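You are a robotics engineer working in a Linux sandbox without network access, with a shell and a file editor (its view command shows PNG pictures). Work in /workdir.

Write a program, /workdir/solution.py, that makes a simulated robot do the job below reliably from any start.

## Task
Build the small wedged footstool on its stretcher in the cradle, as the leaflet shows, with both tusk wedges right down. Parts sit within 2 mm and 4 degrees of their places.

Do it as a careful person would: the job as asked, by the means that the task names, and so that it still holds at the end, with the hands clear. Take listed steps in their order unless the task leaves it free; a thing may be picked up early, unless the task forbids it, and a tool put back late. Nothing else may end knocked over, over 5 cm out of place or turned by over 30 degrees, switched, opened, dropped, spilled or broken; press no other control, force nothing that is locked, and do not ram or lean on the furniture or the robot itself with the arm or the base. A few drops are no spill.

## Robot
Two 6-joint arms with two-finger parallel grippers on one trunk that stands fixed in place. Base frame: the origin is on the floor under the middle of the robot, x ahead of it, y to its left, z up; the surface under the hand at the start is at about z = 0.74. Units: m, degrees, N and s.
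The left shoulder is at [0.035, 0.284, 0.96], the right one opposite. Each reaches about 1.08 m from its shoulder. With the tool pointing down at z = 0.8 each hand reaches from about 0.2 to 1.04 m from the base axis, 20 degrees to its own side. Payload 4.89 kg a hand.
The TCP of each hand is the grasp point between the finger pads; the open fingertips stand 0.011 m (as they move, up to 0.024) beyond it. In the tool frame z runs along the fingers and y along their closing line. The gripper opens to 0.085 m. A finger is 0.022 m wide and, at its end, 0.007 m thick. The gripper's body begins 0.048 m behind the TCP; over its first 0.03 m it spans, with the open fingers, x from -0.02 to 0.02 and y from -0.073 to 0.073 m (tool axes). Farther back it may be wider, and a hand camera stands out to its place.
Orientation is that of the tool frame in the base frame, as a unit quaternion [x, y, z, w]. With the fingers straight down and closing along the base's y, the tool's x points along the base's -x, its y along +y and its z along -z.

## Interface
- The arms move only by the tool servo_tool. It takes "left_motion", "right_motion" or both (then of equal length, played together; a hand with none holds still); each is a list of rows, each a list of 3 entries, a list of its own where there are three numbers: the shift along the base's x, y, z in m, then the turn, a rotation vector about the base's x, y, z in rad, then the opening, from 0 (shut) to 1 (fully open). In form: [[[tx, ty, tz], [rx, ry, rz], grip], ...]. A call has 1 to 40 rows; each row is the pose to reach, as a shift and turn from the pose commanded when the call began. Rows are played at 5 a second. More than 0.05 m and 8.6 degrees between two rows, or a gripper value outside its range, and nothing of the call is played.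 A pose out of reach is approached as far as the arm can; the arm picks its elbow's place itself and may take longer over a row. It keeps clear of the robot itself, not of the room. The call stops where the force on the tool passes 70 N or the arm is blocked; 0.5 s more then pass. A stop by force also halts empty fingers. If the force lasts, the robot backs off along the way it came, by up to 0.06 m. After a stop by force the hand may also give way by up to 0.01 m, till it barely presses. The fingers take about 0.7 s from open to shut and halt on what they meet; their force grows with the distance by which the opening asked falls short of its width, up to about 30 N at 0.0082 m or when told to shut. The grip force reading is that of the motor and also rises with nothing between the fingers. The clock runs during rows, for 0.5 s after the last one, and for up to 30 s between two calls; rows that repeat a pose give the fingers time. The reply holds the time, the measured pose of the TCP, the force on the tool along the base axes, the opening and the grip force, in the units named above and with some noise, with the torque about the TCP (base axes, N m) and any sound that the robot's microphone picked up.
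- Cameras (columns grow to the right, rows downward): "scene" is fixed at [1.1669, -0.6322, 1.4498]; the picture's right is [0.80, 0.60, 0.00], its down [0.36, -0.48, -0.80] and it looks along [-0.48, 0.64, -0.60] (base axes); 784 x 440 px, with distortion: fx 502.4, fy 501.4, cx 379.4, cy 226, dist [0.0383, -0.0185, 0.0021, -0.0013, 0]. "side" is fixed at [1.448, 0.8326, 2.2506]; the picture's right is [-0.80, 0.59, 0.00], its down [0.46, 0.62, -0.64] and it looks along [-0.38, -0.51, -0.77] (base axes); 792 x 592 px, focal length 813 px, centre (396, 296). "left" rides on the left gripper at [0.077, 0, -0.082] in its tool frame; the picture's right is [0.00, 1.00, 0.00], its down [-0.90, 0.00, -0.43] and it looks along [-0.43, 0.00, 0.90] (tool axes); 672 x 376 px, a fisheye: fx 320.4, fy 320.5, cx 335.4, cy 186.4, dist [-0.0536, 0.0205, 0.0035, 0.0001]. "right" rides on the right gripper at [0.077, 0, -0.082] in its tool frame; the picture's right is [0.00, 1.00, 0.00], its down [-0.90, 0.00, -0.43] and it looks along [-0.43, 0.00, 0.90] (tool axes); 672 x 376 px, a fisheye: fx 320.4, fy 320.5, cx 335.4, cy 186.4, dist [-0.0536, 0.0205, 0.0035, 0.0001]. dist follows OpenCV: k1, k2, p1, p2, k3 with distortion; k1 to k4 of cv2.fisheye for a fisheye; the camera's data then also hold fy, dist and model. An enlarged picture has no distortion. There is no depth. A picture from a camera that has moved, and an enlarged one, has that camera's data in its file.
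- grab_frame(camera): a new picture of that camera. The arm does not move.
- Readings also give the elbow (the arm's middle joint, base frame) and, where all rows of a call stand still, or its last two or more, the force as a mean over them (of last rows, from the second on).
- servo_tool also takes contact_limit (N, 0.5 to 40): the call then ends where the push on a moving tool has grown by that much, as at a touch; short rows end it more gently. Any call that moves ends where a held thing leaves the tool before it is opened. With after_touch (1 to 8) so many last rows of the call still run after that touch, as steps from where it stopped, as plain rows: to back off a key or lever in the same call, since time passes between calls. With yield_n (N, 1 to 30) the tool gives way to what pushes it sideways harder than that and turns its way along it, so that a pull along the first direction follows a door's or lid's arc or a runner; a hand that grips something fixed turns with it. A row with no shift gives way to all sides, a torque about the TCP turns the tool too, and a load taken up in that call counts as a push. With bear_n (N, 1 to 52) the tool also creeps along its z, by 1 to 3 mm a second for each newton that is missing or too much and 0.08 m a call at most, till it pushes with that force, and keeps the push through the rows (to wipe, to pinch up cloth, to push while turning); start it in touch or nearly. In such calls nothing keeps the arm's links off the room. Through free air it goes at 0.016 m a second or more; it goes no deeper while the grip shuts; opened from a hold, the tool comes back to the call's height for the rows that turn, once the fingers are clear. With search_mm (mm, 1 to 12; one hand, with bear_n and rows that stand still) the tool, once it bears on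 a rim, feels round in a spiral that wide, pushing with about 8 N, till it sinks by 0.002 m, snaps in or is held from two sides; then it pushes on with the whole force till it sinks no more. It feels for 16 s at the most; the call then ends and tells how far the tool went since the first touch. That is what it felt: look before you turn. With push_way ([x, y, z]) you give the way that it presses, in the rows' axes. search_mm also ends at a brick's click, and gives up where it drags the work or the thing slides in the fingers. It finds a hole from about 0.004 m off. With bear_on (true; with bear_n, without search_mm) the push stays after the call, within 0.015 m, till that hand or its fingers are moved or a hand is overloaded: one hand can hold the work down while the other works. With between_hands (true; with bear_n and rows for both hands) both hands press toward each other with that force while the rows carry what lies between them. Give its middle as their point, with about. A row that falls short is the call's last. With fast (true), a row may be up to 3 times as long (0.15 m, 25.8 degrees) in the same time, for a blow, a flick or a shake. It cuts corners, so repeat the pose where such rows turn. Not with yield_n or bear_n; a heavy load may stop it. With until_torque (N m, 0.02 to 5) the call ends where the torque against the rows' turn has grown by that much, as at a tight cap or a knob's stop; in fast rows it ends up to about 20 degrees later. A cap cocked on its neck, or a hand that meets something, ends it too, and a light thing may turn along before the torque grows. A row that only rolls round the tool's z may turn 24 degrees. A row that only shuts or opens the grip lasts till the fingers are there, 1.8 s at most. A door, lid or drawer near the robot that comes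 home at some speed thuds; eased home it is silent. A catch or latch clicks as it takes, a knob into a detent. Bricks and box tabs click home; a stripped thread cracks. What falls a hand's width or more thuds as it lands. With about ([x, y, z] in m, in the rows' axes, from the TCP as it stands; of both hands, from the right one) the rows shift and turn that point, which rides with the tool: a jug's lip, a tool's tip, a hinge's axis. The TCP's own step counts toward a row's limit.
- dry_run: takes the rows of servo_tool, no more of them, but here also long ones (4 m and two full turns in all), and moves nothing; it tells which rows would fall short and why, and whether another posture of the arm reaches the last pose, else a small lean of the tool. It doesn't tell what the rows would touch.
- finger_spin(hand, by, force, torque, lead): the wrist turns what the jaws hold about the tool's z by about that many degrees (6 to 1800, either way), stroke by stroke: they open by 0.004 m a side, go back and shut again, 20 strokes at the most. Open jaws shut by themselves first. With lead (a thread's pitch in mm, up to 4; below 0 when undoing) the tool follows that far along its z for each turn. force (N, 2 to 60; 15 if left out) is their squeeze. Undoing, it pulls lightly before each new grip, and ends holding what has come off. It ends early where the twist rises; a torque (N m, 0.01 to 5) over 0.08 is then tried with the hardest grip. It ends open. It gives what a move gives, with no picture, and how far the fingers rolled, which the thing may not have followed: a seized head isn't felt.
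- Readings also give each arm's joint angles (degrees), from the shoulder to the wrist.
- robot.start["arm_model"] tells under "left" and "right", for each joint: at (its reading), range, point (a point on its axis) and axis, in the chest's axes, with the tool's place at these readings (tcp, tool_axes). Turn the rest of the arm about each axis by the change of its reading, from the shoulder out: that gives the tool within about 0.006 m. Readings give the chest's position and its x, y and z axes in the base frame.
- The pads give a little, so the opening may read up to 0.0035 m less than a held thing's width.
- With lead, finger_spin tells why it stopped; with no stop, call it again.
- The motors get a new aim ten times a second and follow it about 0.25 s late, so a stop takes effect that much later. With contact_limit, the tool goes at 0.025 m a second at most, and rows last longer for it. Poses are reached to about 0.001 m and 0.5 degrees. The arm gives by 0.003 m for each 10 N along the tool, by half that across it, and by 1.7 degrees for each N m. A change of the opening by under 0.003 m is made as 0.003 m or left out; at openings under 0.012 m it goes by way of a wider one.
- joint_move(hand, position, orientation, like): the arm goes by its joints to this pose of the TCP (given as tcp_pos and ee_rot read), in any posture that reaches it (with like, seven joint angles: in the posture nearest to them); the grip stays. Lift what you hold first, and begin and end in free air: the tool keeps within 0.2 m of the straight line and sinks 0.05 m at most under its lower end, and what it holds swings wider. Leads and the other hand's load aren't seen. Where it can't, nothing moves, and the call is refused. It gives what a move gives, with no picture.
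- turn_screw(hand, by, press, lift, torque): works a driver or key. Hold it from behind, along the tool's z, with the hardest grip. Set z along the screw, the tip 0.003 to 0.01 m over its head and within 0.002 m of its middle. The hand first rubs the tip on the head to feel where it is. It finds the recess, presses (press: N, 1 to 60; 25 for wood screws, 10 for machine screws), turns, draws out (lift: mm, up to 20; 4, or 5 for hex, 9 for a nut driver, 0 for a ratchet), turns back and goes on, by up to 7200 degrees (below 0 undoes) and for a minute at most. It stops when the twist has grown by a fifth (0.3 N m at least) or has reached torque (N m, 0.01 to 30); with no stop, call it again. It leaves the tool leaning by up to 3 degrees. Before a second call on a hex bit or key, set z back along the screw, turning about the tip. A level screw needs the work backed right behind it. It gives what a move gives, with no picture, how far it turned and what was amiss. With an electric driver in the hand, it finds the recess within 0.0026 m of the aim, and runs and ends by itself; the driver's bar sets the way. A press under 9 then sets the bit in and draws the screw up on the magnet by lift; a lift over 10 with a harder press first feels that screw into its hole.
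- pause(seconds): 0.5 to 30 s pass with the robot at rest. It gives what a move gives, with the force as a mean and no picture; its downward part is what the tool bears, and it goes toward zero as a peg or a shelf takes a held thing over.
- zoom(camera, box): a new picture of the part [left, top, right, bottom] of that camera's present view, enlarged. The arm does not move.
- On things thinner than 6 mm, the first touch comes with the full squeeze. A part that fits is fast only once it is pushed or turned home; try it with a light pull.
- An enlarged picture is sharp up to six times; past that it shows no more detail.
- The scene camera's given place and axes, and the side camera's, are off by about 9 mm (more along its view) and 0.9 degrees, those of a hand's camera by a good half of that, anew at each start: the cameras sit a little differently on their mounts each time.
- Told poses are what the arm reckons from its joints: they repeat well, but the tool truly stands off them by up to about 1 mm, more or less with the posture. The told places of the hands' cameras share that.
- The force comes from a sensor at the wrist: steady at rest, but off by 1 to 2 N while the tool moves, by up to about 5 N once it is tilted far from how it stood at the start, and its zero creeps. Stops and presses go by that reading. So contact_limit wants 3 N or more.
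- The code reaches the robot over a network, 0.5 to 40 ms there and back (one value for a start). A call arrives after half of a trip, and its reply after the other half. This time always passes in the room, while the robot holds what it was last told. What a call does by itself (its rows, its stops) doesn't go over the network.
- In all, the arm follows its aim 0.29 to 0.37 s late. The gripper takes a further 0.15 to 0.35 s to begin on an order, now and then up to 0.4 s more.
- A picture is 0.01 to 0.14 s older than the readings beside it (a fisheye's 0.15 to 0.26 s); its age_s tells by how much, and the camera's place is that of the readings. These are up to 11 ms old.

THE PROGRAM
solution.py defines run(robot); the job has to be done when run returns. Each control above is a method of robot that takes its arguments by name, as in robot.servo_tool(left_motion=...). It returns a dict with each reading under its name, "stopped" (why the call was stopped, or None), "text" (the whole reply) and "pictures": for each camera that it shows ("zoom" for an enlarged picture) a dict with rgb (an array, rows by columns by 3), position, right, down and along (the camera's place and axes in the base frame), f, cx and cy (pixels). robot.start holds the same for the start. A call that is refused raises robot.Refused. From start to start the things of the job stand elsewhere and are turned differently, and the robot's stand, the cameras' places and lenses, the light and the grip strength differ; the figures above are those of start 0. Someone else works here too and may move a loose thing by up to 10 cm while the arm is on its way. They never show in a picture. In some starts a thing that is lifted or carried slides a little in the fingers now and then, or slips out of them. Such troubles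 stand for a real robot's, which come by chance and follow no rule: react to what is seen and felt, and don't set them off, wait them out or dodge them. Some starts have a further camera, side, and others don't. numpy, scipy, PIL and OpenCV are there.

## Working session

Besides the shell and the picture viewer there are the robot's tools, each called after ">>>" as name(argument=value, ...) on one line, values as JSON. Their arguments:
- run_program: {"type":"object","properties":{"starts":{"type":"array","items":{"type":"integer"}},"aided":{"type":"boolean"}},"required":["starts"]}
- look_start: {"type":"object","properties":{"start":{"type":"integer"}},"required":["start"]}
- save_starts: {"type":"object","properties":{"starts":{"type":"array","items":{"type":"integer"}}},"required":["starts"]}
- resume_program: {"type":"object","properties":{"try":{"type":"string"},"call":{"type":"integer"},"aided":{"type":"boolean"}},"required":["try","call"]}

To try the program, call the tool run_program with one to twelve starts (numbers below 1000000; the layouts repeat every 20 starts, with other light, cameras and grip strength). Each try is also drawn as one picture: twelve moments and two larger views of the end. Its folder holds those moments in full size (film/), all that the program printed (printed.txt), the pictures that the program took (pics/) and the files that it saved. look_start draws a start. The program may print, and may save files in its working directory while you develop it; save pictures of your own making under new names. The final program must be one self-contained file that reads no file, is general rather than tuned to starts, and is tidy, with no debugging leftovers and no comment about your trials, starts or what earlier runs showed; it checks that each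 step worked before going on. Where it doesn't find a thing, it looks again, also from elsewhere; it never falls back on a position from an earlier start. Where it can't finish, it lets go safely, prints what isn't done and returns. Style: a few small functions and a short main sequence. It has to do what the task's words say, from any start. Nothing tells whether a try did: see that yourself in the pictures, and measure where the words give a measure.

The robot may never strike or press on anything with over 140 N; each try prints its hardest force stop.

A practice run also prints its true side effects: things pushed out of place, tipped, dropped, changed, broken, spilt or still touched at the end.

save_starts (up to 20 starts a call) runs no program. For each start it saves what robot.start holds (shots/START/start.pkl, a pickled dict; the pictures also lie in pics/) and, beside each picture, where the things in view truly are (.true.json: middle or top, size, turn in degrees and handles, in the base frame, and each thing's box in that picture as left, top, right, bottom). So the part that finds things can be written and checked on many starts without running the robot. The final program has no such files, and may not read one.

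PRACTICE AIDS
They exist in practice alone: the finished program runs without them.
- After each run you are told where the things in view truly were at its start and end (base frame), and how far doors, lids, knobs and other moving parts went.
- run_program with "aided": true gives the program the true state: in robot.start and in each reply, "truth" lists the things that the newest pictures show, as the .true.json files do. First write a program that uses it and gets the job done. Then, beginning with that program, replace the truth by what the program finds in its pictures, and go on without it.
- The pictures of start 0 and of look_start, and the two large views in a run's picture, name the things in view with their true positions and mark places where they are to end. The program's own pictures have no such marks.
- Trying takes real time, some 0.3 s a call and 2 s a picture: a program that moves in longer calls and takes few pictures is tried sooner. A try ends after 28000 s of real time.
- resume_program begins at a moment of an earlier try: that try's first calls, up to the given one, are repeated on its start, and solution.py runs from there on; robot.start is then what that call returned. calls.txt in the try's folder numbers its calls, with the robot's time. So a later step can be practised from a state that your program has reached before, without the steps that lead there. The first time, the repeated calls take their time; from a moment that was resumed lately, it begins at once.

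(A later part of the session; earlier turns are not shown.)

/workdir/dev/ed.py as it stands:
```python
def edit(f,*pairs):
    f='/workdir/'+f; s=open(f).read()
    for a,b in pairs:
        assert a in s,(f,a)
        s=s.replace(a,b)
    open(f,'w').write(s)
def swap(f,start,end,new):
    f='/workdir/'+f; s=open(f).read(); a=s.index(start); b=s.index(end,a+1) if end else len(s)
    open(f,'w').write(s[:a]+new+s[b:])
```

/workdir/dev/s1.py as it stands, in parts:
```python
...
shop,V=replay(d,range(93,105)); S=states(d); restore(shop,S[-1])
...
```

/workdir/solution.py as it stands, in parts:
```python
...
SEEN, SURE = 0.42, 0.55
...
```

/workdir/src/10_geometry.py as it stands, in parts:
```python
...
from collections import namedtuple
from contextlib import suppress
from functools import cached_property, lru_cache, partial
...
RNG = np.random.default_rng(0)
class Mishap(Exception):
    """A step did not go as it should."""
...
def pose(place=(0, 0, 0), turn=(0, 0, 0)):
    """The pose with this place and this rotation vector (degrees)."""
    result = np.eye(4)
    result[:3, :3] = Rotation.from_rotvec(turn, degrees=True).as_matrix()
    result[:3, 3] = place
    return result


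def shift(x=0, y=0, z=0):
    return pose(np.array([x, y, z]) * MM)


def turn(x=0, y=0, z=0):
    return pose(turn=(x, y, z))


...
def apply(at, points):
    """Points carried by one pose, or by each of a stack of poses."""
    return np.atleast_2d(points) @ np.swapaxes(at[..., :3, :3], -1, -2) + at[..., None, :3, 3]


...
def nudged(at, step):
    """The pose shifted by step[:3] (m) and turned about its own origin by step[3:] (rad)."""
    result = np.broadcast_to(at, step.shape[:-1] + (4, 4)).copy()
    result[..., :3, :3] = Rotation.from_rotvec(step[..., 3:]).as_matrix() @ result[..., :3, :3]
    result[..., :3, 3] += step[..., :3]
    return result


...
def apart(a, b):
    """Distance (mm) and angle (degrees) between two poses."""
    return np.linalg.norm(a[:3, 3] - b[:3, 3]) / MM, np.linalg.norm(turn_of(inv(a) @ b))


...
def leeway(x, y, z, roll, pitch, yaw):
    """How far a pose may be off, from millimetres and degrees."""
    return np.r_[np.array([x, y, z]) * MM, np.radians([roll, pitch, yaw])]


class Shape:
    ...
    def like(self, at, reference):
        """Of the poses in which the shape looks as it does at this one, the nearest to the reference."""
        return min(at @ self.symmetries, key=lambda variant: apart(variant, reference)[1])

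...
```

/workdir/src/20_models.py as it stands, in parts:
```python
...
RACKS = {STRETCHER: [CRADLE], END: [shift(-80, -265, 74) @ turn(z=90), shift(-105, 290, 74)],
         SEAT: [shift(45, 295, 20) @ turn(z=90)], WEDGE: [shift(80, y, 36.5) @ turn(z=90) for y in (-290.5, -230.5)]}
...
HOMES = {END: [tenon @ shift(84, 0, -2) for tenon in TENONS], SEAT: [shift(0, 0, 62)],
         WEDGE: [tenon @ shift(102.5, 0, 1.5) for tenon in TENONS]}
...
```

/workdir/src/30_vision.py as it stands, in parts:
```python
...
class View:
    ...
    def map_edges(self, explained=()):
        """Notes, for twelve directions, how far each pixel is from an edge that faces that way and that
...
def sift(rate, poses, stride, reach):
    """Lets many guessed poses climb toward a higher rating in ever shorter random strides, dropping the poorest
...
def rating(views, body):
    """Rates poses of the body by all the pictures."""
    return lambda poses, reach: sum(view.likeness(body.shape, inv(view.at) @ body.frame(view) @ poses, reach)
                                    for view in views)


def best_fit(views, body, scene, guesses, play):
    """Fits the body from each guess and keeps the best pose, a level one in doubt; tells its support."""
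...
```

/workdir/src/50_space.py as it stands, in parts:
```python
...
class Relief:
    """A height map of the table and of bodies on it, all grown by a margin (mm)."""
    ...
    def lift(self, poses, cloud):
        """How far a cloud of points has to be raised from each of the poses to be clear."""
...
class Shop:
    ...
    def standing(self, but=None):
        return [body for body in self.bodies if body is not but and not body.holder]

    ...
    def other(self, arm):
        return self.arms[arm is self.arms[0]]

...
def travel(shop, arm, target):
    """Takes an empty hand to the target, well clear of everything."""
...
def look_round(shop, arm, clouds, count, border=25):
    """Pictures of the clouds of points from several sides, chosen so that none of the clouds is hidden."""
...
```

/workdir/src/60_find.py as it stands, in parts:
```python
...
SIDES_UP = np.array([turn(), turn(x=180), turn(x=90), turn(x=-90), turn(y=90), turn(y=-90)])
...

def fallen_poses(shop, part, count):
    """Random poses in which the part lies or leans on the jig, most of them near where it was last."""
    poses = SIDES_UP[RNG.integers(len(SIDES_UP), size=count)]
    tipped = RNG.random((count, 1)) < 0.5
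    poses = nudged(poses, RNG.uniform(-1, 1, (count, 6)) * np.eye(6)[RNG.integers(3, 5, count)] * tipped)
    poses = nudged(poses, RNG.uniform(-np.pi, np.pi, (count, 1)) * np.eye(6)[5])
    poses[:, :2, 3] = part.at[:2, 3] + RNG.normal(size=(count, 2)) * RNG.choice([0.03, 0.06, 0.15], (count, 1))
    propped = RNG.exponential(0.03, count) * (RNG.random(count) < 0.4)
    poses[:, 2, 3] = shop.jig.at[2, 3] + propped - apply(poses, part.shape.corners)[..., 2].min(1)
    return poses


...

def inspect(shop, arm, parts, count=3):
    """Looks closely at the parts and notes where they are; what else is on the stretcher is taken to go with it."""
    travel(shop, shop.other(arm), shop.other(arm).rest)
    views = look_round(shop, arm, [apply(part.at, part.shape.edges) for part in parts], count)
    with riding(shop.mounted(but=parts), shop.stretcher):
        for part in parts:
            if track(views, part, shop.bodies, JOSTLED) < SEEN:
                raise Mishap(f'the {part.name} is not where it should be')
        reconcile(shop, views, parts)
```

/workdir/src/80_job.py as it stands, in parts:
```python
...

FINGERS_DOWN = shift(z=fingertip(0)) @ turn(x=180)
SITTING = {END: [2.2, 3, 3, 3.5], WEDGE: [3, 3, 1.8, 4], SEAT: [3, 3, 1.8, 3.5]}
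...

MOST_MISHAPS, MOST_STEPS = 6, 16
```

```bash
cd /workdir && sed -i 's/from contextlib import suppress/from contextlib import contextmanager, suppress/' src/10_geometry.py && cd dev && cat s1.py ov.py off.py rec.py trace.py build.sh br.sh lg.sh around.sh ed.py; nproc
```

```text
from ov import *
d='../runs/013_start10'
shop,V=replay(d,range(93,105)); S=states(d); restore(shop,S[-1])
wide,views=V[:4],V[4:]
with riding(shop.parts,shop.jig):
    shop.jig.at=pose([0.718,-0.209,0.752]); calibrate(V,shop.jig)
for p in shop.parts:
    if p is not shop.seat: p.at=shift(y=-29)@p.at
shop.seat.at=shift(0,0,500)
for p in shop.parts: print(p.name,round(track(views,p,shop.bodies,JOSTLED),2))
for last in ([0.698,-0.21,0.89],[0.737,-0.024,0.9],[0.72,-0.08,0.9]):
  for k in range(3):
    shop.seat.at=pose(last,(0,0,90)); t=time.time(); s=search(shop,views,shop.seat); print(last,round(s,2),show(shop.seat.at),rating(views,shop.seat)(shop.seat.at[None],12),rating(views,shop.seat)(shop.seat.at[None],2.6),round(time.time()-t,1))
sheet([(str(v.n),np.where((v.edge_distances.min(0)==0)[...,None],np.uint8([0,0,255]),v.image[:,:,::-1].astype('u1'))) for v in views],'/tmp/s.png',4,400)
from off import *
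# usage: ov.py run stateIdx names zoomIdx...
def states(d):
    S=[]
    with open(d+'/states.pkl','rb') as f:
        try:
            while 1: S.append(pickle.load(f))
        except EOFError: pass
    return S
def restore(shop,s):
    for b,a in zip([shop.jig,shop.leaflet]+shop.parts,s['at']): b.at=a
    for a,e in zip(shop.arms,s['err']): a.mount_error=e.copy()
    shop.bodies=[shop.jig,shop.leaflet]+shop.parts
if __name__=='__main__':
    d=sys.argv[1]; si=int(sys.argv[2]); which=[int(a) for a in sys.argv[4:]]
    shop,views=replay(d,which); restore(shop,states(d)[si])
    B=[shop.parts[int(c)] for c in sys.argv[3]]
    fit(views,dict.fromkeys(B,STILL/100),shop.bodies,(1.5,0.8))
    L=[]
    for v in views:
        print(v.n,err(v.sway),[round(support([v],b,shop.bodies),2) for b in B])
        cv2.imwrite('/tmp/o%d.png'%v.n,overlay(v,B[:1],shop.bodies,3,crop=100)); L.append('/tmp/o%d.png'%v.n)
    os.system('python /workdir/dev/sheet.py /tmp/s.png %d %d '%(min(3,len(L)),500)+' '.join(L))
import glob,json,sys,os,pickle,time
sys.path.insert(0,'/workdir/dev')
exec(''.join(open(f).read() for f in sorted(glob.glob('/workdir/src/*.py'))))
from ortho import load
from sheet import sheet
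np.set_printoptions(precision=2,suppress=True,linewidth=200)
def show(at): return np.r_[at[:3,3]/MM,turn_of(at)]
def err(e): return np.r_[e[:3]/MM,np.degrees(e[3:])]
def overlay(v,bodies,scene,k=1,crop=None,allpts=False,gamma=0.8):
    im=(255*(np.clip(v.image[:,:,::-1],0,255)/255)**gamma).astype('u1'); im=cv2.resize(im,None,fx=k,fy=k,interpolation=cv2.INTER_CUBIC); P=[]
    for b in bodies:
        ch=np.arange(len(b.shape.edges)) if allpts else v.visible_edges(b,scene)
        if not len(ch): continue
        miss,cl,px,_,_=v.match(b,ch,0.8*MM)
        p=(v.project(apply(b.placed(v),b.shape.edges[ch]))+0.5)*k-0.5; P.append(p)
        for q,m,c,x in zip(p,miss,cl,px):
            if abs(q).max()<1e4: cv2.circle(im,(int(q[0]*16),int(q[1]*16)),16,(0,255,0) if c>0.3 and abs(m)<max(0.4*MM,x) else (0,0,255),-1,cv2.LINE_AA,4)
    if crop and P:
        P=np.vstack(P); a=np.maximum(P.min(0)-crop,0).astype(int); b=(P.max(0)+crop).astype(int); im=im[a[1]:b[1],a[0]:b[0]]
    return im
class FakeRobot:
    def __init__(s,d):
        s.d=d; s.recs=[]
        with open(d+'/zooms.pkl','rb') as f:
            try:
                while 1: s.recs.append(pickle.load(f))
            except EOFError: pass
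        s.files=sorted(glob.glob(d+'/pics/*zoom.png'),key=lambda f:int(os.path.basename(f).split('_')[0])); s.start=s.recs[0]
    def grab_frame(s,camera): return {'pictures':{camera:load(s.d+'/pics/000_%s.png'%camera)}}
MOUNT=np.eye(4); MOUNT[:3,:3]=Rotation.from_matrix(np.array([[0,1,0],[-0.9028,0,-0.43],[-0.43,0,0.9028]]).T).as_matrix(); MOUNT[:3,3]=[0.0772,0,-0.081]
def replay(d,which=None):
    r=FakeRobot(d); shop=Shop(r); views=[]
    for a in shop.arms: a.mount=MOUNT
    for i,(rec,f) in enumerate(zip(r.recs,r.files)):
        if which is not None and i not in which: continue
        for a in shop.arms: a.read(rec)
        v=View(shop.arms[rec['camera']=='left'],load(f),shop.arms); v.tag=rec['tag']; v.rec=rec; v.n=i; views.append(v)
    return shop,views
def things(r):
    t=r.get('truth'); return (t['things'] if isinstance(t,dict) else t) or []
# ---- dev recorder
import pickle, time
np.set_printoptions(precision=2,suppress=True,linewidth=200)
LOG=open('log.txt','w')
def log(*a): print(*a,file=LOG,flush=True)
def show(at): return np.r_[at[:3,3]/MM,turn_of(at)]
def things(r):
    t=r.get('truth'); return (t['things'] if isinstance(t,dict) else t) or []
class Recorder:
    def __init__(s,robot):
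        s.r=robot; s.start=robot.start; s.Refused=robot.Refused; s.f=open('zooms.pkl','wb'); s.n=0; s.last=robot.start; s.tag=''; s.truth=things(robot.start)
    def __getattr__(s,name):
        def call(**kw):
            r=getattr(s.r,name)(**kw); s.last={**s.last,**r}
            if things(r): s.truth=things(r)
            if name=='zoom':
                pickle.dump(dict({k:v for k,v in s.last.items() if k!='pictures'},camera=kw['camera'],tag=s.tag),s.f); s.f.flush()
                log(s.last['time_s'],'ZOOM',s.n,kw['camera'],s.tag,'f',r['pictures']['zoom']['f']); s.n+=1
            if name=='servo_tool':
                a='left' if 'left_motion' in kw else 'right'
                extra=[l for l in r['text'].split('\n') if not l.startswith(('left','right','chest','time'))]
                log('   ',r['time_s'],a,len(kw[a+'_motion']),kw.get('contact_limit',''),np.array(r[a+'_tcp_pos'])/MM,'F',r[a+'_wrist_force'],'gap',r[a+'_finger_gap'],r[a+'_grip_force'],*extra)
            return r
        return call
# ---- dev tracing
import functools, traceback
G=globals(); DEV={}
def fmt(a):
    if isinstance(a,(Body,Arm)): return a.name
    if isinstance(a,Grasp): return 'grasp(%s w%g c%.0f)'%(show(a.at).round(),a.width,a.cost)
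    if isinstance(a,Goal): return 'goal(%s %s)'%(a.base.name,show(a.offset).round())
    if isinstance(a,Plan): return 'plan(%.0f %s)'%(a.cost,' '.join(map(fmt,a[1:])))
    if isinstance(a,list): return '['+' '.join(filter(None,map(fmt,a[:3])))+']' if a and isinstance(a[0],Body) else ''
    if isinstance(a,(bool,int,float,np.bool_,np.floating)): return '%.2f'%a if isinstance(a,(float,np.floating)) else str(a)
    return ''
def true_of(b,at):
    c=[o for o in DEV['robot'].truth if b.name in o['name'] and ('jig' in o['name'])==(b.name=='jig')]
    if not c: return ''
    o=min(c,key=lambda o:np.linalg.norm(at[:3,3]-o['centre'])); return 'err %s true %s yaw %s tilt %s'%(((at[:3,3]-o['centre'])/MM).round(1),o['centre'],o['yaw'],o['tilt'])
def traced(name):
    f=G[name]
    def g(*a,**k):
        log('>',name,*filter(None,map(fmt,a))); t=time.process_time()
        if name in('overview','survey','inspect','seek','take','carry','aim'): DEV['robot'].tag=name
        r=f(*a,**k)
        if name=='overview': DEV['robot'].tag='survey'
        if fmt(r): log('<',name,fmt(r),'%.1fs'%(time.process_time()-t))
        return r
    G[name]=g
for n in 'overview survey seek search inspect take release carry aim set_down rake bring slide_on press drive_wedge stand_clear'.split():
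    if n in G: traced(n)
_best_fit=best_fit
def best_fit(views,body,scene,guesses,play):
    b=body.at; r=_best_fit(views,body,scene,guesses,play); at=body.placed(views[-1])
    log('    fit',body.name,'held' if body.holder else '',len(guesses),'sup %.2f'%r,'moved',np.r_[step_between(b,body.at)[:3]/MM,np.degrees(step_between(b,body.at)[3:])].round(1),true_of(body,at)); return r
_next_step=next_step
def next_step(shop):
    s=_next_step(shop); DEV['shop']=shop
    F=shop.stretcher.at
    log('== STEP','t',DEV['robot'].last['time_s'],'str',show(inv(shop.jig.at@CRADLE)@F).round(1))
    for p in shop.parts[1:]:
        if apart(p.at,F)[0]<160:
            side=int(p is not shop.seat and (inv(F)@p.at)[0,3]>0); H=F@HOMES[p.shape][side]
            log('      ',p.name,side,show(inv(H)@p.shape.like(p.at,H)).round(1))
    pickle.dump(dict(n=DEV['robot'].n,at=[b.at for b in [shop.jig,shop.leaflet]+shop.parts],err=[a.mount_error for a in shop.arms]),DEV['states']); DEV['states'].flush()
    return s
_print=print
def print(*a,**k):
    _print(*a,**k)
    if 'file' not in k: _print('!!',*a,file=LOG,flush=True)
_run=run
def run(robot):
    DEV['robot']=r=Recorder(robot); DEV['states']=open('states.pkl','wb')
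    _run(r); print('time',r.last['time_s'],'pictures',r.n,'cpu %.0f'%time.process_time())
#!/bin/bash
cd /workdir; cat src/*.py "$@" > solution.py; python -m py_compile solution.py && wc -l solution.py
#!/bin/bash
# brief log
grep "^> take\|^> rake\|^> set_down\|^!!\|^> seek\|^< search\|^> slide\|^> drive\|False\|thud" $1/log.txt | sed 's/; the commanded pose.*//; s/  */ /g; s/\. / /g; s/-0 /0 /g' | cut -c1-${2:-110}
#!/bin/bash
grep -v "ZOOM" $1/log.txt | awk '!/^    [0-9]/ || / [0-9]+ [0-9]+ \[/ || /stopped|sound/' | sed 's/; the commanded pose.*//; s/the force on the tool changed by as much as was asked/TOUCH/; s/  */ /g' | cut -c1-${2:-170}
#!/bin/bash
# around.sh RUN k before after
n=$(grep -n "!!" $1/log.txt | sed -n "$2p" | cut -d: -f1); sed -n "$((n-$3)),$((n+$4))p" $1/log.txt | sed 's/; the commanded pose.*//; s/stops so far[^N]*N//; s/the force on the tool changed by as much as was asked/TOUCH/; s/  */ /g' | cut -c1-170
def edit(f,*pairs):
    f='/workdir/'+f; s=open(f).read()
    for a,b in pairs:
        assert a in s,(f,a)
        s=s.replace(a,b)
    open(f,'w').write(s)
def swap(f,start,end,new):
    f='/workdir/'+f; s=open(f).read(); a=s.index(start); b=s.index(end,a+1) if end else len(s)
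    open(f,'w').write(s[:a]+new+s[b:])
2
```

```bash
cd /workdir/dev && time python s1.py
```

```text
stretcher 0.52
end 0.78
end 0.65
seat 0.36
wedge 0.77
wedge 0.4
[0.698, -0.21, 0.89] 0.35 [516.51  10.5  811.46 -89.51 -85.84  56.36] [1.86] [1.14] 10.5
[0.698, -0.21, 0.89] 0.45 [516.32 -43.65 811.24 -87.3  -87.54  55.57] [2.04] [1.18] 9.0
[0.698, -0.21, 0.89] 0.21 [ 697.9  -238.63  889.24   -0.     -0.     90.22] [0.97] [0.29] 12.4
[0.737, -0.024, 0.9] 0.79 [736.6  -24.15 818.41 102.88 121.42 -29.35] [3.01] [3.08] 13.8
[0.737, -0.024, 0.9] 0.78 [ 736.6   -24.15  818.41  120.01 -101.69   25.58] [2.97] [3.07] 9.4
[0.737, -0.024, 0.9] 0.79 [ 736.6   -24.15  818.4   120.01 -101.69   25.58] [2.96] [3.07] 8.7
[0.72, -0.08, 0.9] 0.78 [736.6  -24.15 818.41 -20.74  23.52  97.3 ] [3.03] [3.] 9.0
[0.72, -0.08, 0.9] 0.79 [736.6  -24.15 818.41 -22.5  -19.84 -78.88] [2.99] [3.08] 8.4
[0.72, -0.08, 0.9] 0.78 [ 736.6   -24.15  818.41  120.01 -101.69   25.58] [2.96] [3.07] 8.6
real	1m49.181s
user	1m26.648s
sys	0m2.597s
```

```bash
cd /workdir/dev && cat > /tmp/e.py <<'EOF'
from ed import *
swap('src/60_find.py','def fallen_poses','def inspect','''def fallen_poses(shop, shape, near, spread, count=50000):
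    """Random poses in which the shape lies or leans on the jig, spread (m) round a pose."""
    poses = SIDES_UP[RNG.integers(len(SIDES_UP), size=count)]
    tipped = RNG.random((count, 1)) < 0.5
    poses = nudged(poses, RNG.uniform(-1, 1, (count, 6)) * np.eye(6)[RNG.integers(3, 5, count)] * tipped)
    poses = nudged(poses, RNG.uniform(-np.pi, np.pi, (count, 1)) * np.eye(6)[5])
    poses[:, :2, 3] = near[:2, 3] + RNG.normal(size=(count, 2)) * spread
    propped = RNG.exponential(0.03, count) * (RNG.random(count) < 0.4)
    poses[:, 2, 3] = shop.jig.at[2, 3] + propped - apply(poses, shape.corners)[..., 2].min(1)
    return poses


def likely_poses(shop, views, part, poses):
    """The few different poses, clear of the leaflet with its drawings, to which these lead in the pictures."""
    rate, paper, likely = rating(views, part), Relief(shop.jig, [shop.leaflet], 0), []
    for at in sift(lambda tried, reach: rate(tried, reach) - 100 * paper.lift(tried, part.shape.corners),
                   poses, leeway(8, 8, 5, 8, 8, 10), 12):
        if all(max(apart(at, part.shape.like(other, at))) > 6 for other in likely):
            likely.append(at)
    return likely[:6] + [likely[0] @ turn(z=180)]


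def search(shop, views, part):
    """Looks for the part among the edges that nothing else explains, in its usual places and ever farther from
    where it was last; tells whether it was found."""
    last, others = part.at, shop.standing(but=part)
    for view in views:
        view.map_edges(others)
    guesses = [last] + [shop.jig.at @ rack for rack in RACKS[part.shape]]
    guesses += [shop.stretcher.at @ home @ shift(z=z) for home in HOMES.get(part.shape, []) for z in (0, 4, 18)]
    for spread in (0.04, 0.08, 0.14, 0.22):
        guesses += likely_poses(shop, views, part, fallen_poses(shop, part.shape, last, spread))
        vacant = [at for at in guesses if all(apart(at, body.at)[0] > 12 for body in others)]
        confirmed = best_fit(views, part, others, vacant, leeway(3, 3, 3, 5, 5, 5))
        if confirmed > SURE:
            break
        guesses = [part.at]
    if confirmed < SEEN:
        part.at = last
    return confirmed >= SEEN


def seek(shop, part):
    """Finds a part from close by that is somewhere near where it is thought to be, however it lies."""
    arm = shop.arms[int(part.at[1, 3] > 0)]
    travel(shop, shop.other(arm), shop.other(arm).rest)
    views = look_round(shop, arm, [apply(part.at, part.shape.edges)], 3, border=60)
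    travel(shop, arm, arm.rest)
    if not search(shop, views, part):
        raise Mishap(f'the {part.name} was not found')
    part.at = part.shape.like(part.at, shop.jig.at @ RACKS[part.shape][0])


''')
edit('src/80_job.py',('''

MOST_MISHAPS, MOST_STEPS = 6, 16
''',''),('FINGERS_DOWN = ','MOST_MISHAPS, MOST_STEPS = 10, 20\nFINGERS_DOWN = '))
EOF
PYTHONPATH=. python /tmp/e.py; tail -5 ../src/80_job.py; sed -i 's/for last in .*/for last in ([0.698,-0.21,0.89],[0.8,0.2,0.8]):/; s/round(s,2),show/s,show/' s1.py; time python s1.py
```

```text
            print(f'Mishap: {mishap}')
            shop.mishaps += 1
    with suppress(Mishap, robot.Refused):
        stand_clear(shop)
    print('Not done:', ', '.join(open_steps(shop)) or 'the last check')
stretcher 0.52
end 0.78
end 0.65
seat 0.36
wedge 0.77
wedge 0.4
[0.698, -0.21, 0.89] True [736.6  -24.15 818.4  102.88 121.42 -29.36] [3.02] [3.11] 23.2
[0.698, -0.21, 0.89] True [736.58 -24.14 818.44 -22.51 -19.84 -78.88] [3.] [3.1] 19.9
[0.698, -0.21, 0.89] True [736.59 -24.15 818.43 -20.74  23.52  97.3 ] [3.03] [3.03] 19.4
[0.8, 0.2, 0.8] True [736.6  -24.15 818.41 -20.74  23.52  97.3 ] [3.03] [3.01] 17.7
[0.8, 0.2, 0.8] True [ 736.61  -24.17  818.4   120.01 -101.69   25.58] [2.96] [3.06] 18.8
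[0.8, 0.2, 0.8] False [800. 200. 800.   0.   0.  90.] [0.33] [0.22] 24.0
real	2m22.417s
user	2m8.530s
sys	0m3.389s
```

```bash
cd /workdir && dev/build.sh dev/rec.py dev/trace.py; df -h /workdir | tail -1; du -sh runs
```

```text
1339 solution.py
/dev/vda        252G  3.6G   78G   5% /
2.2G	runs
```

>>> run_program(starts=[43,45,47,49,61,63,64,84,50,52,32,35], aided=true)

```text
start 43: the program ran to its end; ended at 724 s after 290 calls; force stops 0; side effects: none; picture: runs/017_start43/film.png
truly, at the start (base frame, m): stool end middle [0.73, -0.295, 0.826], turned 90.0 degrees; stool end middle [0.705, 0.26, 0.826], turned -180.0 degrees; tusk wedge middle [0.89, -0.32, 0.788], turned 90.0 degrees; tusk wedge middle [0.89, -0.26, 0.788], turned 90.0 degrees; stool seat middle [0.855, 0.265, 0.772], turned 90.0 degrees; footstool leaflet middle [0.527, -0.034, 0.873], turned 90.0 degrees
truly, at the end (base frame, m): stool end middle [0.79, -0.115, 0.826], turned 90.0 degrees; stool end middle [0.789, 0.055, 0.826], turned 90.0 degrees; tusk wedge middle [0.789, 0.073, 0.829], turned 89.0 degrees; tusk wedge middle [0.79, -0.133, 0.829], turned -90.0 degrees; stool seat middle [0.789, -0.03, 0.89], turned 90.0 degrees
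The footstool is built.
time 724.3 pictures 90 cpu 75

start 45: the program ran to its end; ended at 747 s after 292 calls; force stops 0; side effects: none; picture: runs/017_start45/film.png
truly, at the start (base frame, m): stool end middle [0.73, -0.345, 0.826], turned 90.0 degrees; stool end middle [0.705, 0.21, 0.826], turned -180.0 degrees; tusk wedge middle [0.89, -0.37, 0.788], turned 90.0 degrees; tusk wedge middle [0.89, -0.31, 0.788], turned 90.0 degrees; stool seat middle [0.855, 0.215, 0.772], turned 90.0 degrees; footstool leaflet middle [0.522, -0.08, 0.873], turned 90.0 degrees; stool stretcher middle [0.79, -0.08, 0.828], turned 90.0 degrees
truly, at the end (base frame, m): stool end middle [0.79, -0.165, 0.826], turned 90.0 degrees; stool end middle [0.79, 0.004, 0.826], turned 90.0 degrees; tusk wedge middle [0.79, 0.023, 0.829], turned 91.0 degrees; tusk wedge middle [0.789, -0.184, 0.829], turned -90.0 degrees; stool seat middle [0.79, -0.08, 0.89], turned 90.0 degrees; footstool leaflet middle [0.522, -0.08, 0.873], turned 90.0 degrees
The footstool is built.
time 746.6 pictures 89 cpu 75

start 47: the program ran to its end; ended at 736 s after 288 calls; force stops 0; side effects: none; picture: runs/017_start47/film.png
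truly, at the start (base frame, m): stool end middle [0.73, -0.345, 0.826], turned 90.0 degrees; stool end middle [0.705, 0.21, 0.826], turned -180.0 degrees; tusk wedge middle [0.89, -0.37, 0.788], turned 90.0 degrees; tusk wedge middle [0.89, -0.31, 0.788], turned 90.0 degrees; stool seat middle [0.855, 0.215, 0.772], turned 90.0 degrees; footstool leaflet middle [0.522, -0.08, 0.873], turned 90.0 degrees
truly, at the end (base frame, m): stool end middle [0.79, -0.165, 0.826], turned 90.0 degrees; stool end middle [0.79, 0.004, 0.826], turned -90.0 degrees; tusk wedge middle [0.79, 0.023, 0.829], turned 90.0 degrees; tusk wedge middle [0.791, -0.183, 0.829], turned -90.0 degrees; stool seat middle [0.79, -0.08, 0.89], turned 90.0 degrees; footstool leaflet middle [0.522, -0.08, 0.873], turned 90.0 degrees
The footstool is built.
time 736.3 pictures 89 cpu 75

start 49: the program ran to its end; ended at 881 s after 347 calls; force stops 0; side effects: none; picture: runs/017_start49/film.png
truly, at the start (base frame, m): stool end middle [0.73, -0.345, 0.826], turned 90.0 degrees; stool end middle [0.705, 0.21, 0.826], turned -180.0 degrees; tusk wedge middle [0.89, -0.37, 0.788], turned 90.0 degrees; tusk wedge middle [0.89, -0.31, 0.788], turned 90.0 degrees; stool seat middle [0.855, 0.215, 0.772], turned 90.0 degrees; footstool leaflet middle [0.522, -0.08, 0.873], turned 90.0 degrees; stool stretcher middle [0.79, -0.08, 0.828], turned 90.0 degrees
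truly, at the end (base frame, m): stool end middle [0.79, -0.165, 0.826], turned 90.0 degrees; stool end middle [0.79, 0.004, 0.826], turned 90.0 degrees; tusk wedge middle [0.79, 0.022, 0.83], turned 89.0 degrees; tusk wedge middle [0.79, -0.184, 0.829], turned -90.0 degrees; stool seat middle [0.79, -0.081, 0.89], turned 90.0 degrees; footstool leaflet middle [0.522, -0.08, 0.873], turned 90.0 degrees
Mishap: the wedge does not go to its place
The footstool is built.
time 880.8 pictures 108 cpu 98

start 61: the program ran to its end; ended at 798 s after 319 calls; force stops 0; side effects: none; picture: runs/017_start61/film.png
truly, at the start (base frame, m): stool end middle [0.73, -0.195, 0.826], turned 90.0 degrees; stool end middle [0.705, 0.36, 0.826], turned -180.0 degrees; tusk wedge middle [0.89, -0.22, 0.788], turned 90.0 degrees; tusk wedge middle [0.89, -0.16, 0.788], turned 90.0 degrees; stool seat middle [0.855, 0.365, 0.772], turned 90.0 degrees; footstool leaflet middle [0.522, 0.07, 0.873], turned 90.0 degrees; stool stretcher middle [0.79, 0.07, 0.828], turned 90.0 degrees
truly, at the end (base frame, m): stool end middle [0.791, -0.016, 0.826], turned 90.0 degrees; stool end middle [0.789, 0.153, 0.826], turned 91.0 degrees; tusk wedge middle [0.789, 0.172, 0.829], turned 90.0 degrees; tusk wedge middle [0.791, -0.034, 0.829], turned -90.0 degrees; stool seat middle [0.79, 0.069, 0.89], turned 91.0 degrees; footstool leaflet middle [0.522, 0.07, 0.873], turned 90.0 degrees
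The footstool is built.
time 797.7 pictures 100 cpu 83

start 63: the program ran to its end; ended at 753 s after 293 calls; force stops 0; side effects: none; picture: runs/017_start63/film.png
truly, at the start (base frame, m): stool end middle [0.73, -0.295, 0.826], turned 90.0 degrees; stool end middle [0.705, 0.26, 0.826], turned -180.0 degrees; tusk wedge middle [0.89, -0.32, 0.788], turned 90.0 degrees; tusk wedge middle [0.89, -0.26, 0.788], turned 90.0 degrees; stool seat middle [0.855, 0.265, 0.772], turned 90.0 degrees; footstool leaflet middle [0.527, -0.034, 0.873], turned 90.0 degrees; stool stretcher middle [0.79, -0.03, 0.828], turned 90.0 degrees
truly, at the end (base frame, m): stool end middle [0.79, -0.115, 0.826], turned 91.0 degrees; stool end middle [0.789, 0.054, 0.826], turned 90.0 degrees; tusk wedge middle [0.79, 0.073, 0.829], turned 90.0 degrees; tusk wedge middle [0.79, -0.134, 0.829], turned -90.0 degrees; stool seat middle [0.789, -0.031, 0.89], turned 90.0 degrees
The footstool is built.
time 752.6 pictures 90 cpu 75

start 64: the program ran to its end; ended at 718 s after 286 calls; force stops 0; side effects: none; picture: runs/017_start64/film.png
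truly, at the start (base frame, m): stool end middle [0.78, -0.245, 0.826], turned 90.0 degrees; stool end middle [0.755, 0.31, 0.826], turned -180.0 degrees; tusk wedge middle [0.94, -0.27, 0.788], turned 90.0 degrees; tusk wedge middle [0.94, -0.21, 0.788], turned 90.0 degrees; stool seat middle [0.905, 0.315, 0.772], turned 90.0 degrees; footstool leaflet middle [0.572, 0.02, 0.873], turned 90.0 degrees; stool stretcher middle [0.84, 0.02, 0.828], turned 90.0 degrees
truly, at the end (base frame, m): stool end middle [0.84, -0.065, 0.826], turned 90.0 degrees; stool end middle [0.84, 0.104, 0.826], turned -90.0 degrees; tusk wedge middle [0.84, -0.084, 0.829], turned -90.0 degrees; tusk wedge middle [0.84, 0.123, 0.829], turned 90.0 degrees; stool seat middle [0.84, 0.02, 0.89], turned 90.0 degrees
The footstool is built.
time 717.8 pictures 89 cpu 75

start 84: the program ran to its end; ended at 742 s after 292 calls; force stops 0; side effects: none; picture: runs/017_start84/film.png
truly, at the start (base frame, m): stool end middle [0.78, -0.245, 0.826], turned 90.0 degrees; stool end middle [0.755, 0.31, 0.826], turned -180.0 degrees; tusk wedge middle [0.94, -0.27, 0.788], turned 90.0 degrees; tusk wedge middle [0.94, -0.21, 0.788], turned 90.0 degrees; stool seat middle [0.905, 0.315, 0.772], turned 90.0 degrees; footstool leaflet middle [0.572, 0.02, 0.873], turned 90.0 degrees; stool stretcher middle [0.84, 0.02, 0.828], turned 90.0 degrees
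truly, at the end (base frame, m): stool end middle [0.84, -0.065, 0.826], turned 90.0 degrees; stool end middle [0.84, 0.104, 0.826], turned -90.0 degrees; tusk wedge middle [0.84, -0.084, 0.829], turned -89.0 degrees; tusk wedge middle [0.84, 0.122, 0.829], turned 90.0 degrees; stool seat middle [0.84, 0.019, 0.89], turned 90.0 degrees
The footstool is built.
time 741.8 pictures 90 cpu 75

start 50: the program ran to its end; ended at 731 s after 290 calls; force stops 0; side effects: none; picture: runs/017_start50/film.png
truly, at the start (base frame, m): stool end middle [0.68, -0.295, 0.826], turned 90.0 degrees; stool end middle [0.655, 0.26, 0.826], turned -180.0 degrees; tusk wedge middle [0.84, -0.32, 0.788], turned 90.0 degrees; tusk wedge middle [0.84, -0.26, 0.788], turned 90.0 degrees; stool seat middle [0.805, 0.265, 0.772], turned 90.0 degrees; footstool leaflet middle [0.472, -0.03, 0.873], turned 90.0 degrees; stool stretcher middle [0.74, -0.03, 0.828], turned 90.0 degrees
truly, at the end (base frame, m): stool end middle [0.74, -0.114, 0.826], turned 90.0 degrees; stool end middle [0.739, 0.055, 0.826], turned -90.0 degrees; tusk wedge middle [0.74, -0.133, 0.829], turned -90.0 degrees; tusk wedge middle [0.739, 0.073, 0.829], turned 90.0 degrees; stool seat middle [0.74, -0.03, 0.89], turned 90.0 degrees
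The footstool is built.
time 731.3 pictures 89 cpu 76

start 52: the program ran to its end; ended at 736 s after 290 calls; force stops 0; side effects: none; picture: runs/017_start52/film.png
truly, at the start (base frame, m): stool end middle [0.68, -0.295, 0.826], turned 90.0 degrees; stool end middle [0.655, 0.26, 0.826], turned -180.0 degrees; tusk wedge middle [0.84, -0.32, 0.788], turned 90.0 degrees; tusk wedge middle [0.84, -0.26, 0.788], turned 90.0 degrees; stool seat middle [0.805, 0.265, 0.772], turned 90.0 degrees; footstool leaflet middle [0.472, -0.03, 0.873], turned 90.0 degrees; stool stretcher middle [0.74, -0.03, 0.828], turned 90.0 degrees
truly, at the end (base frame, m): stool end middle [0.74, -0.115, 0.826], turned 90.0 degrees; stool end middle [0.74, 0.054, 0.826], turned -90.0 degrees; tusk wedge middle [0.741, -0.134, 0.829], turned -90.0 degrees; tusk wedge middle [0.739, 0.073, 0.829], turned 90.0 degrees; stool seat middle [0.74, -0.031, 0.89], turned 90.0 degrees
The footstool is built.
time 736.5 pictures 89 cpu 76

start 32: the program ran to its end; ended at 748 s after 291 calls; force stops 0; side effects: none; picture: runs/017_start32/film.png
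truly, at the start (base frame, m): stool end middle [0.68, -0.295, 0.826], turned 90.0 degrees; stool end middle [0.655, 0.26, 0.826], turned -180.0 degrees; tusk wedge middle [0.84, -0.32, 0.788], turned 90.0 degrees; tusk wedge middle [0.84, -0.26, 0.788], turned 90.0 degrees; stool seat middle [0.805, 0.265, 0.772], turned 90.0 degrees; footstool leaflet middle [0.472, -0.03, 0.873], turned 90.0 degrees; stool stretcher middle [0.74, -0.03, 0.828], turned 90.0 degrees; footstool jig board middle [0.76, -0.03, 0.783], turned 90.0 degrees
truly, at the end (base frame, m): stool end middle [0.74, -0.114, 0.826], turned 90.0 degrees; stool end middle [0.739, 0.055, 0.826], turned -90.0 degrees; tusk wedge middle [0.741, -0.133, 0.829], turned -90.0 degrees; tusk wedge middle [0.739, 0.074, 0.829], turned 90.0 degrees; stool seat middle [0.74, -0.029, 0.89], turned 90.0 degrees
The footstool is built.
time 747.8 pictures 89 cpu 77

start 35: the program ran to its end; ended at 744 s after 291 calls; force stops 0; side effects: none; picture: runs/017_start35/film.png
truly, at the start (base frame, m): stool end middle [0.68, -0.295, 0.826], turned 90.0 degrees; stool end middle [0.655, 0.26, 0.826], turned -180.0 degrees; tusk wedge middle [0.84, -0.32, 0.788], turned 90.0 degrees; tusk wedge middle [0.84, -0.26, 0.788], turned 90.0 degrees; stool seat middle [0.805, 0.265, 0.772], turned 90.0 degrees; footstool leaflet middle [0.472, -0.03, 0.873], turned 90.0 degrees; stool stretcher middle [0.74, -0.03, 0.828], turned 90.0 degrees
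truly, at the end (base frame, m): stool end middle [0.74, -0.114, 0.826], turned 90.0 degrees; stool end middle [0.74, 0.054, 0.826], turned -90.0 degrees; tusk wedge middle [0.74, -0.133, 0.829], turned -91.0 degrees; tusk wedge middle [0.74, 0.073, 0.829], turned 90.0 degrees; stool seat middle [0.74, -0.03, 0.89], turned 90.0 degrees
The footstool is built.
time 744.5 pictures 90 cpu 77
```

```bash
cd /workdir; dev/around.sh runs/017_start49 1 45 25
```

```text
 fit end 3 sup 0.68 moved [-0.7 0.8 -0.3 0. 0. -0.8] err [-0.4 0.3 -1.1] true [0.79, 0.004, 0.826] yaw 89.0 tilt 0
 fit wedge 3 sup 0.65 moved [ 0.1 0.1 0. 0. -0. -0.2] err [ 0.3 0.5 -0.3] true [0.79, -0.184, 0.829] yaw -90.0 tilt 0
== STEP t 503.2 str [-0.4 0.3 -0.1 0. -0. 0.2]
 end 0 [ 0.3 0.1 0.3 0. 0. -0.2]
 end 1 [ 1. 0. -0.1 -0. -0. -1. ]
 wedge 0 [ 0.5 0.1 0.1 0. 0. -0.3]
> bring [wedge]
 511.2 right 21 [ 530.1 -418.6 1099.7] F [1.3, 1.1, -0.1] gap 0.0852 0.1
> inspect right [stretcher end end] 2
 515.6 right 17 [ 749.5 -115. 1041.1] F [0.6, 1.8, 0.4] gap 0.0848 0.0
515.6 ZOOM 62 right inspect f 590.8
 519.8 right 17 [ 550.8 7.5 1041.9] F [0.8, 0.2, 0.4] gap 0.0852 0.1
519.8 ZOOM 63 right inspect f 823.8
 fit stretcher 3 sup 0.66 moved [ 0.3 -0.2 0.2 0. -0. -0. ] err [ 0.1 0.1 -0.8] true [0.79, -0.081, 0.828] yaw 90.0 tilt 0
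 fit end 3 sup 0.74 moved [ 0.3 -0.1 0.1 0. 0. -0.1] err [ 0.3 -0.1 -0.6] true [0.79, -0.165, 0.826] yaw 90.0 tilt 1
 fit end 3 sup 0.63 moved [-0. -0.1 0.3 -0. 0. -0.1] err [-0.4 0.3 -0.8] true [0.79, 0.004, 0.826] yaw 89.0 tilt 0
> inspect right [wedge] 2
 524.5 right 12 [ 659.2 -176.1 1041.3] F [0.1, -0.1, 0.1] gap 0.0852 0.1
524.5 ZOOM 64 right inspect f 1790.6
 527.8 right 13 [ 878.8 -308.5 1040.4] F [0.3, 0.7, -0.6] gap 0.0852 0.1
527.8 ZOOM 65 right inspect f 1786.4
 fit wedge 3 sup 0.83 moved [ 0.2 0.4 0.1 -0. 0. -0.5] err [ 0.1 -0.3 0. ] true [0.89, -0.37, 0.788] yaw 90.0 tilt 0
> take right wedge grasp([ 8. 0. 40. 179. -0. -16.] w16 c2)
 531.1 right 10 [ 890.1 -351.9 887.8] F [0.9, 1.1, -0.3] gap 0.0852 0.1
531.1 ZOOM 66 right take f 1147.3
 fit wedge 3 sup 0.85 moved [-0.1 0. -0. -0. -0. 0. ] err [ 0. -0.3 0. ] true [0.89, -0.37, 0.788] yaw 90.0 tilt 0
 533.4 right 3 [ 890.1 -352.1 887.8] F [0.6, 0.7, 0.4] gap 0.026 0.0
 537.0 right 15 6 [ 890.1 -362.6 826.9] F [1.3, 0.5, 1.0] gap 0.026 0.0
 538.8 right 3 [ 890. -362.4 827.4] F [1.7, 0.8, 2.4] gap 0.016 38.1
> set_down right wedge goal(stretcher [104. 0. 2. 0. 0. 0.])
> carry right wedge
< carry False 0.1s
< set_down False 0.1s
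> set_down right wedge goal(jig [ 80. -290. 37. 0. -0. 90.])
> carry right wedge
 542.6 right 10 4 [ 889.8 -362.4 889.7] F [0.8, 0.8, 0.2] gap 0.016 38.1
< carry True 0.0s
> aim right wedge goal(jig [ 80. -290. 37. 0. -0. 90.])
542.6 ZOOM 67 right aim f 587.1
542.6 ZOOM 68 left aim f 334.7
 fit wedge held 3 sup 0.68 moved [-1.2 -0. 1.3 -0.1 -0.1 -0. ] err [-0.2 -1.6 -1.8] true [0.89, -0.37, 0.851] yaw 90.0 tilt 0
 fit wedge held 1 sup 0.56 moved [ -1.6 0. 1.6 -31.6 -0.6 -177.2] err [-0.1 -3.5 -3.1] true [0.89, -0.37, 0.851] yaw 90.0 tilt 0
 548.4 right 22 6 [ 890.9 -360.8 843.1] F [0.6, -0.3, 0.9] gap 0.016 37.9
 550.8 right 11 6 [ 890.7 -361.6 827.5] F [-0.4, 0.4, 1.4] gap 0.016 37.9 stopped in row 10 (right hand): TOUCH
< set_down True 0.7s
!! Mishap: the wedge does not go to its place
> stand_clear
 551.9 right 22 4 [ 890.7 -361.6 827.5] F [0.3, 1.0, 1.3] gap 0.016 37.8 stopped in row 2 (right hand): TOUCH
> release right wedge
 553.5 right 3 [ 890.7 -361.6 827.5] F [0.7, 1.0, 0.5] gap 0.0256 0.1
 555.3 right 6 [ 891. -354.8 867. ] F [0.5, 0.3, 0.2] gap 0.0256 0.1
 560.4 right 22 [ 530. -419.8 1099.5] F [0.4, 0.7, 0.5] gap 0.0256 0.0
 562.4 right 3 [ 530. -419.7 1099.5] F [0.4, 0.9, 0.3] gap 0.0852 0.1
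> survey
> overview
 564.5 right 7 [ 666.3 -312.7 1130.2] F [0.1, 0.0, -0.8] gap 0.0852 0.0
564.5 ZOOM 69 right overview f 287.2
 566.4 right 6 [ 765.5 -255.9 1130.4] F [0.4, 0.5, -0.2] gap 0.0852 0.0
566.4 ZOOM 70 right overview f 287.2
 569.1 right 10 [ 529.9 -420.1 1100. ] F [0.7, 0.6, 0.1] gap 0.0852 0.0
 571.3 left 8 [ 686.9 247. 1129.7] F [0.6, 0.3, -0.2] gap 0.0852 0.0
571.3 ZOOM 71 left overview f 287.2
 573.4 left 7 [ 806.9 265. 1130.3] F [0.4, 0.3, -1.0] gap 0.0852 0.1
573.4 ZOOM 72 left overview f 287.2
 576.1 left 10 [ 529.8 419.9 1099.9] F [0.5, 0.4, -0.1] gap 0.0852 0.1
 581.1 right 10 [ 647. -339.1 1042.7] F [0.5, 0.6, 0.2] gap 0.0852 0.1
581.1 ZOOM 73 right survey f 514.2
 586.3 right 22 [ 892.2 -429.2 1042.3] F [0.4, 0.4, -0.3] gap 0.0852 0.1
586.3 ZOOM 74 right survey f 514.4
 591.4 right 22 [ 829.8 -253.5 1042.7] F [0.5, 0.2, 0.1] gap 0.0852 0.3
 596.1 right 20 [ 779.3 -111.3 1042.5] F [0.5, 0.5, 0.2] gap 0.0852 0.0
```

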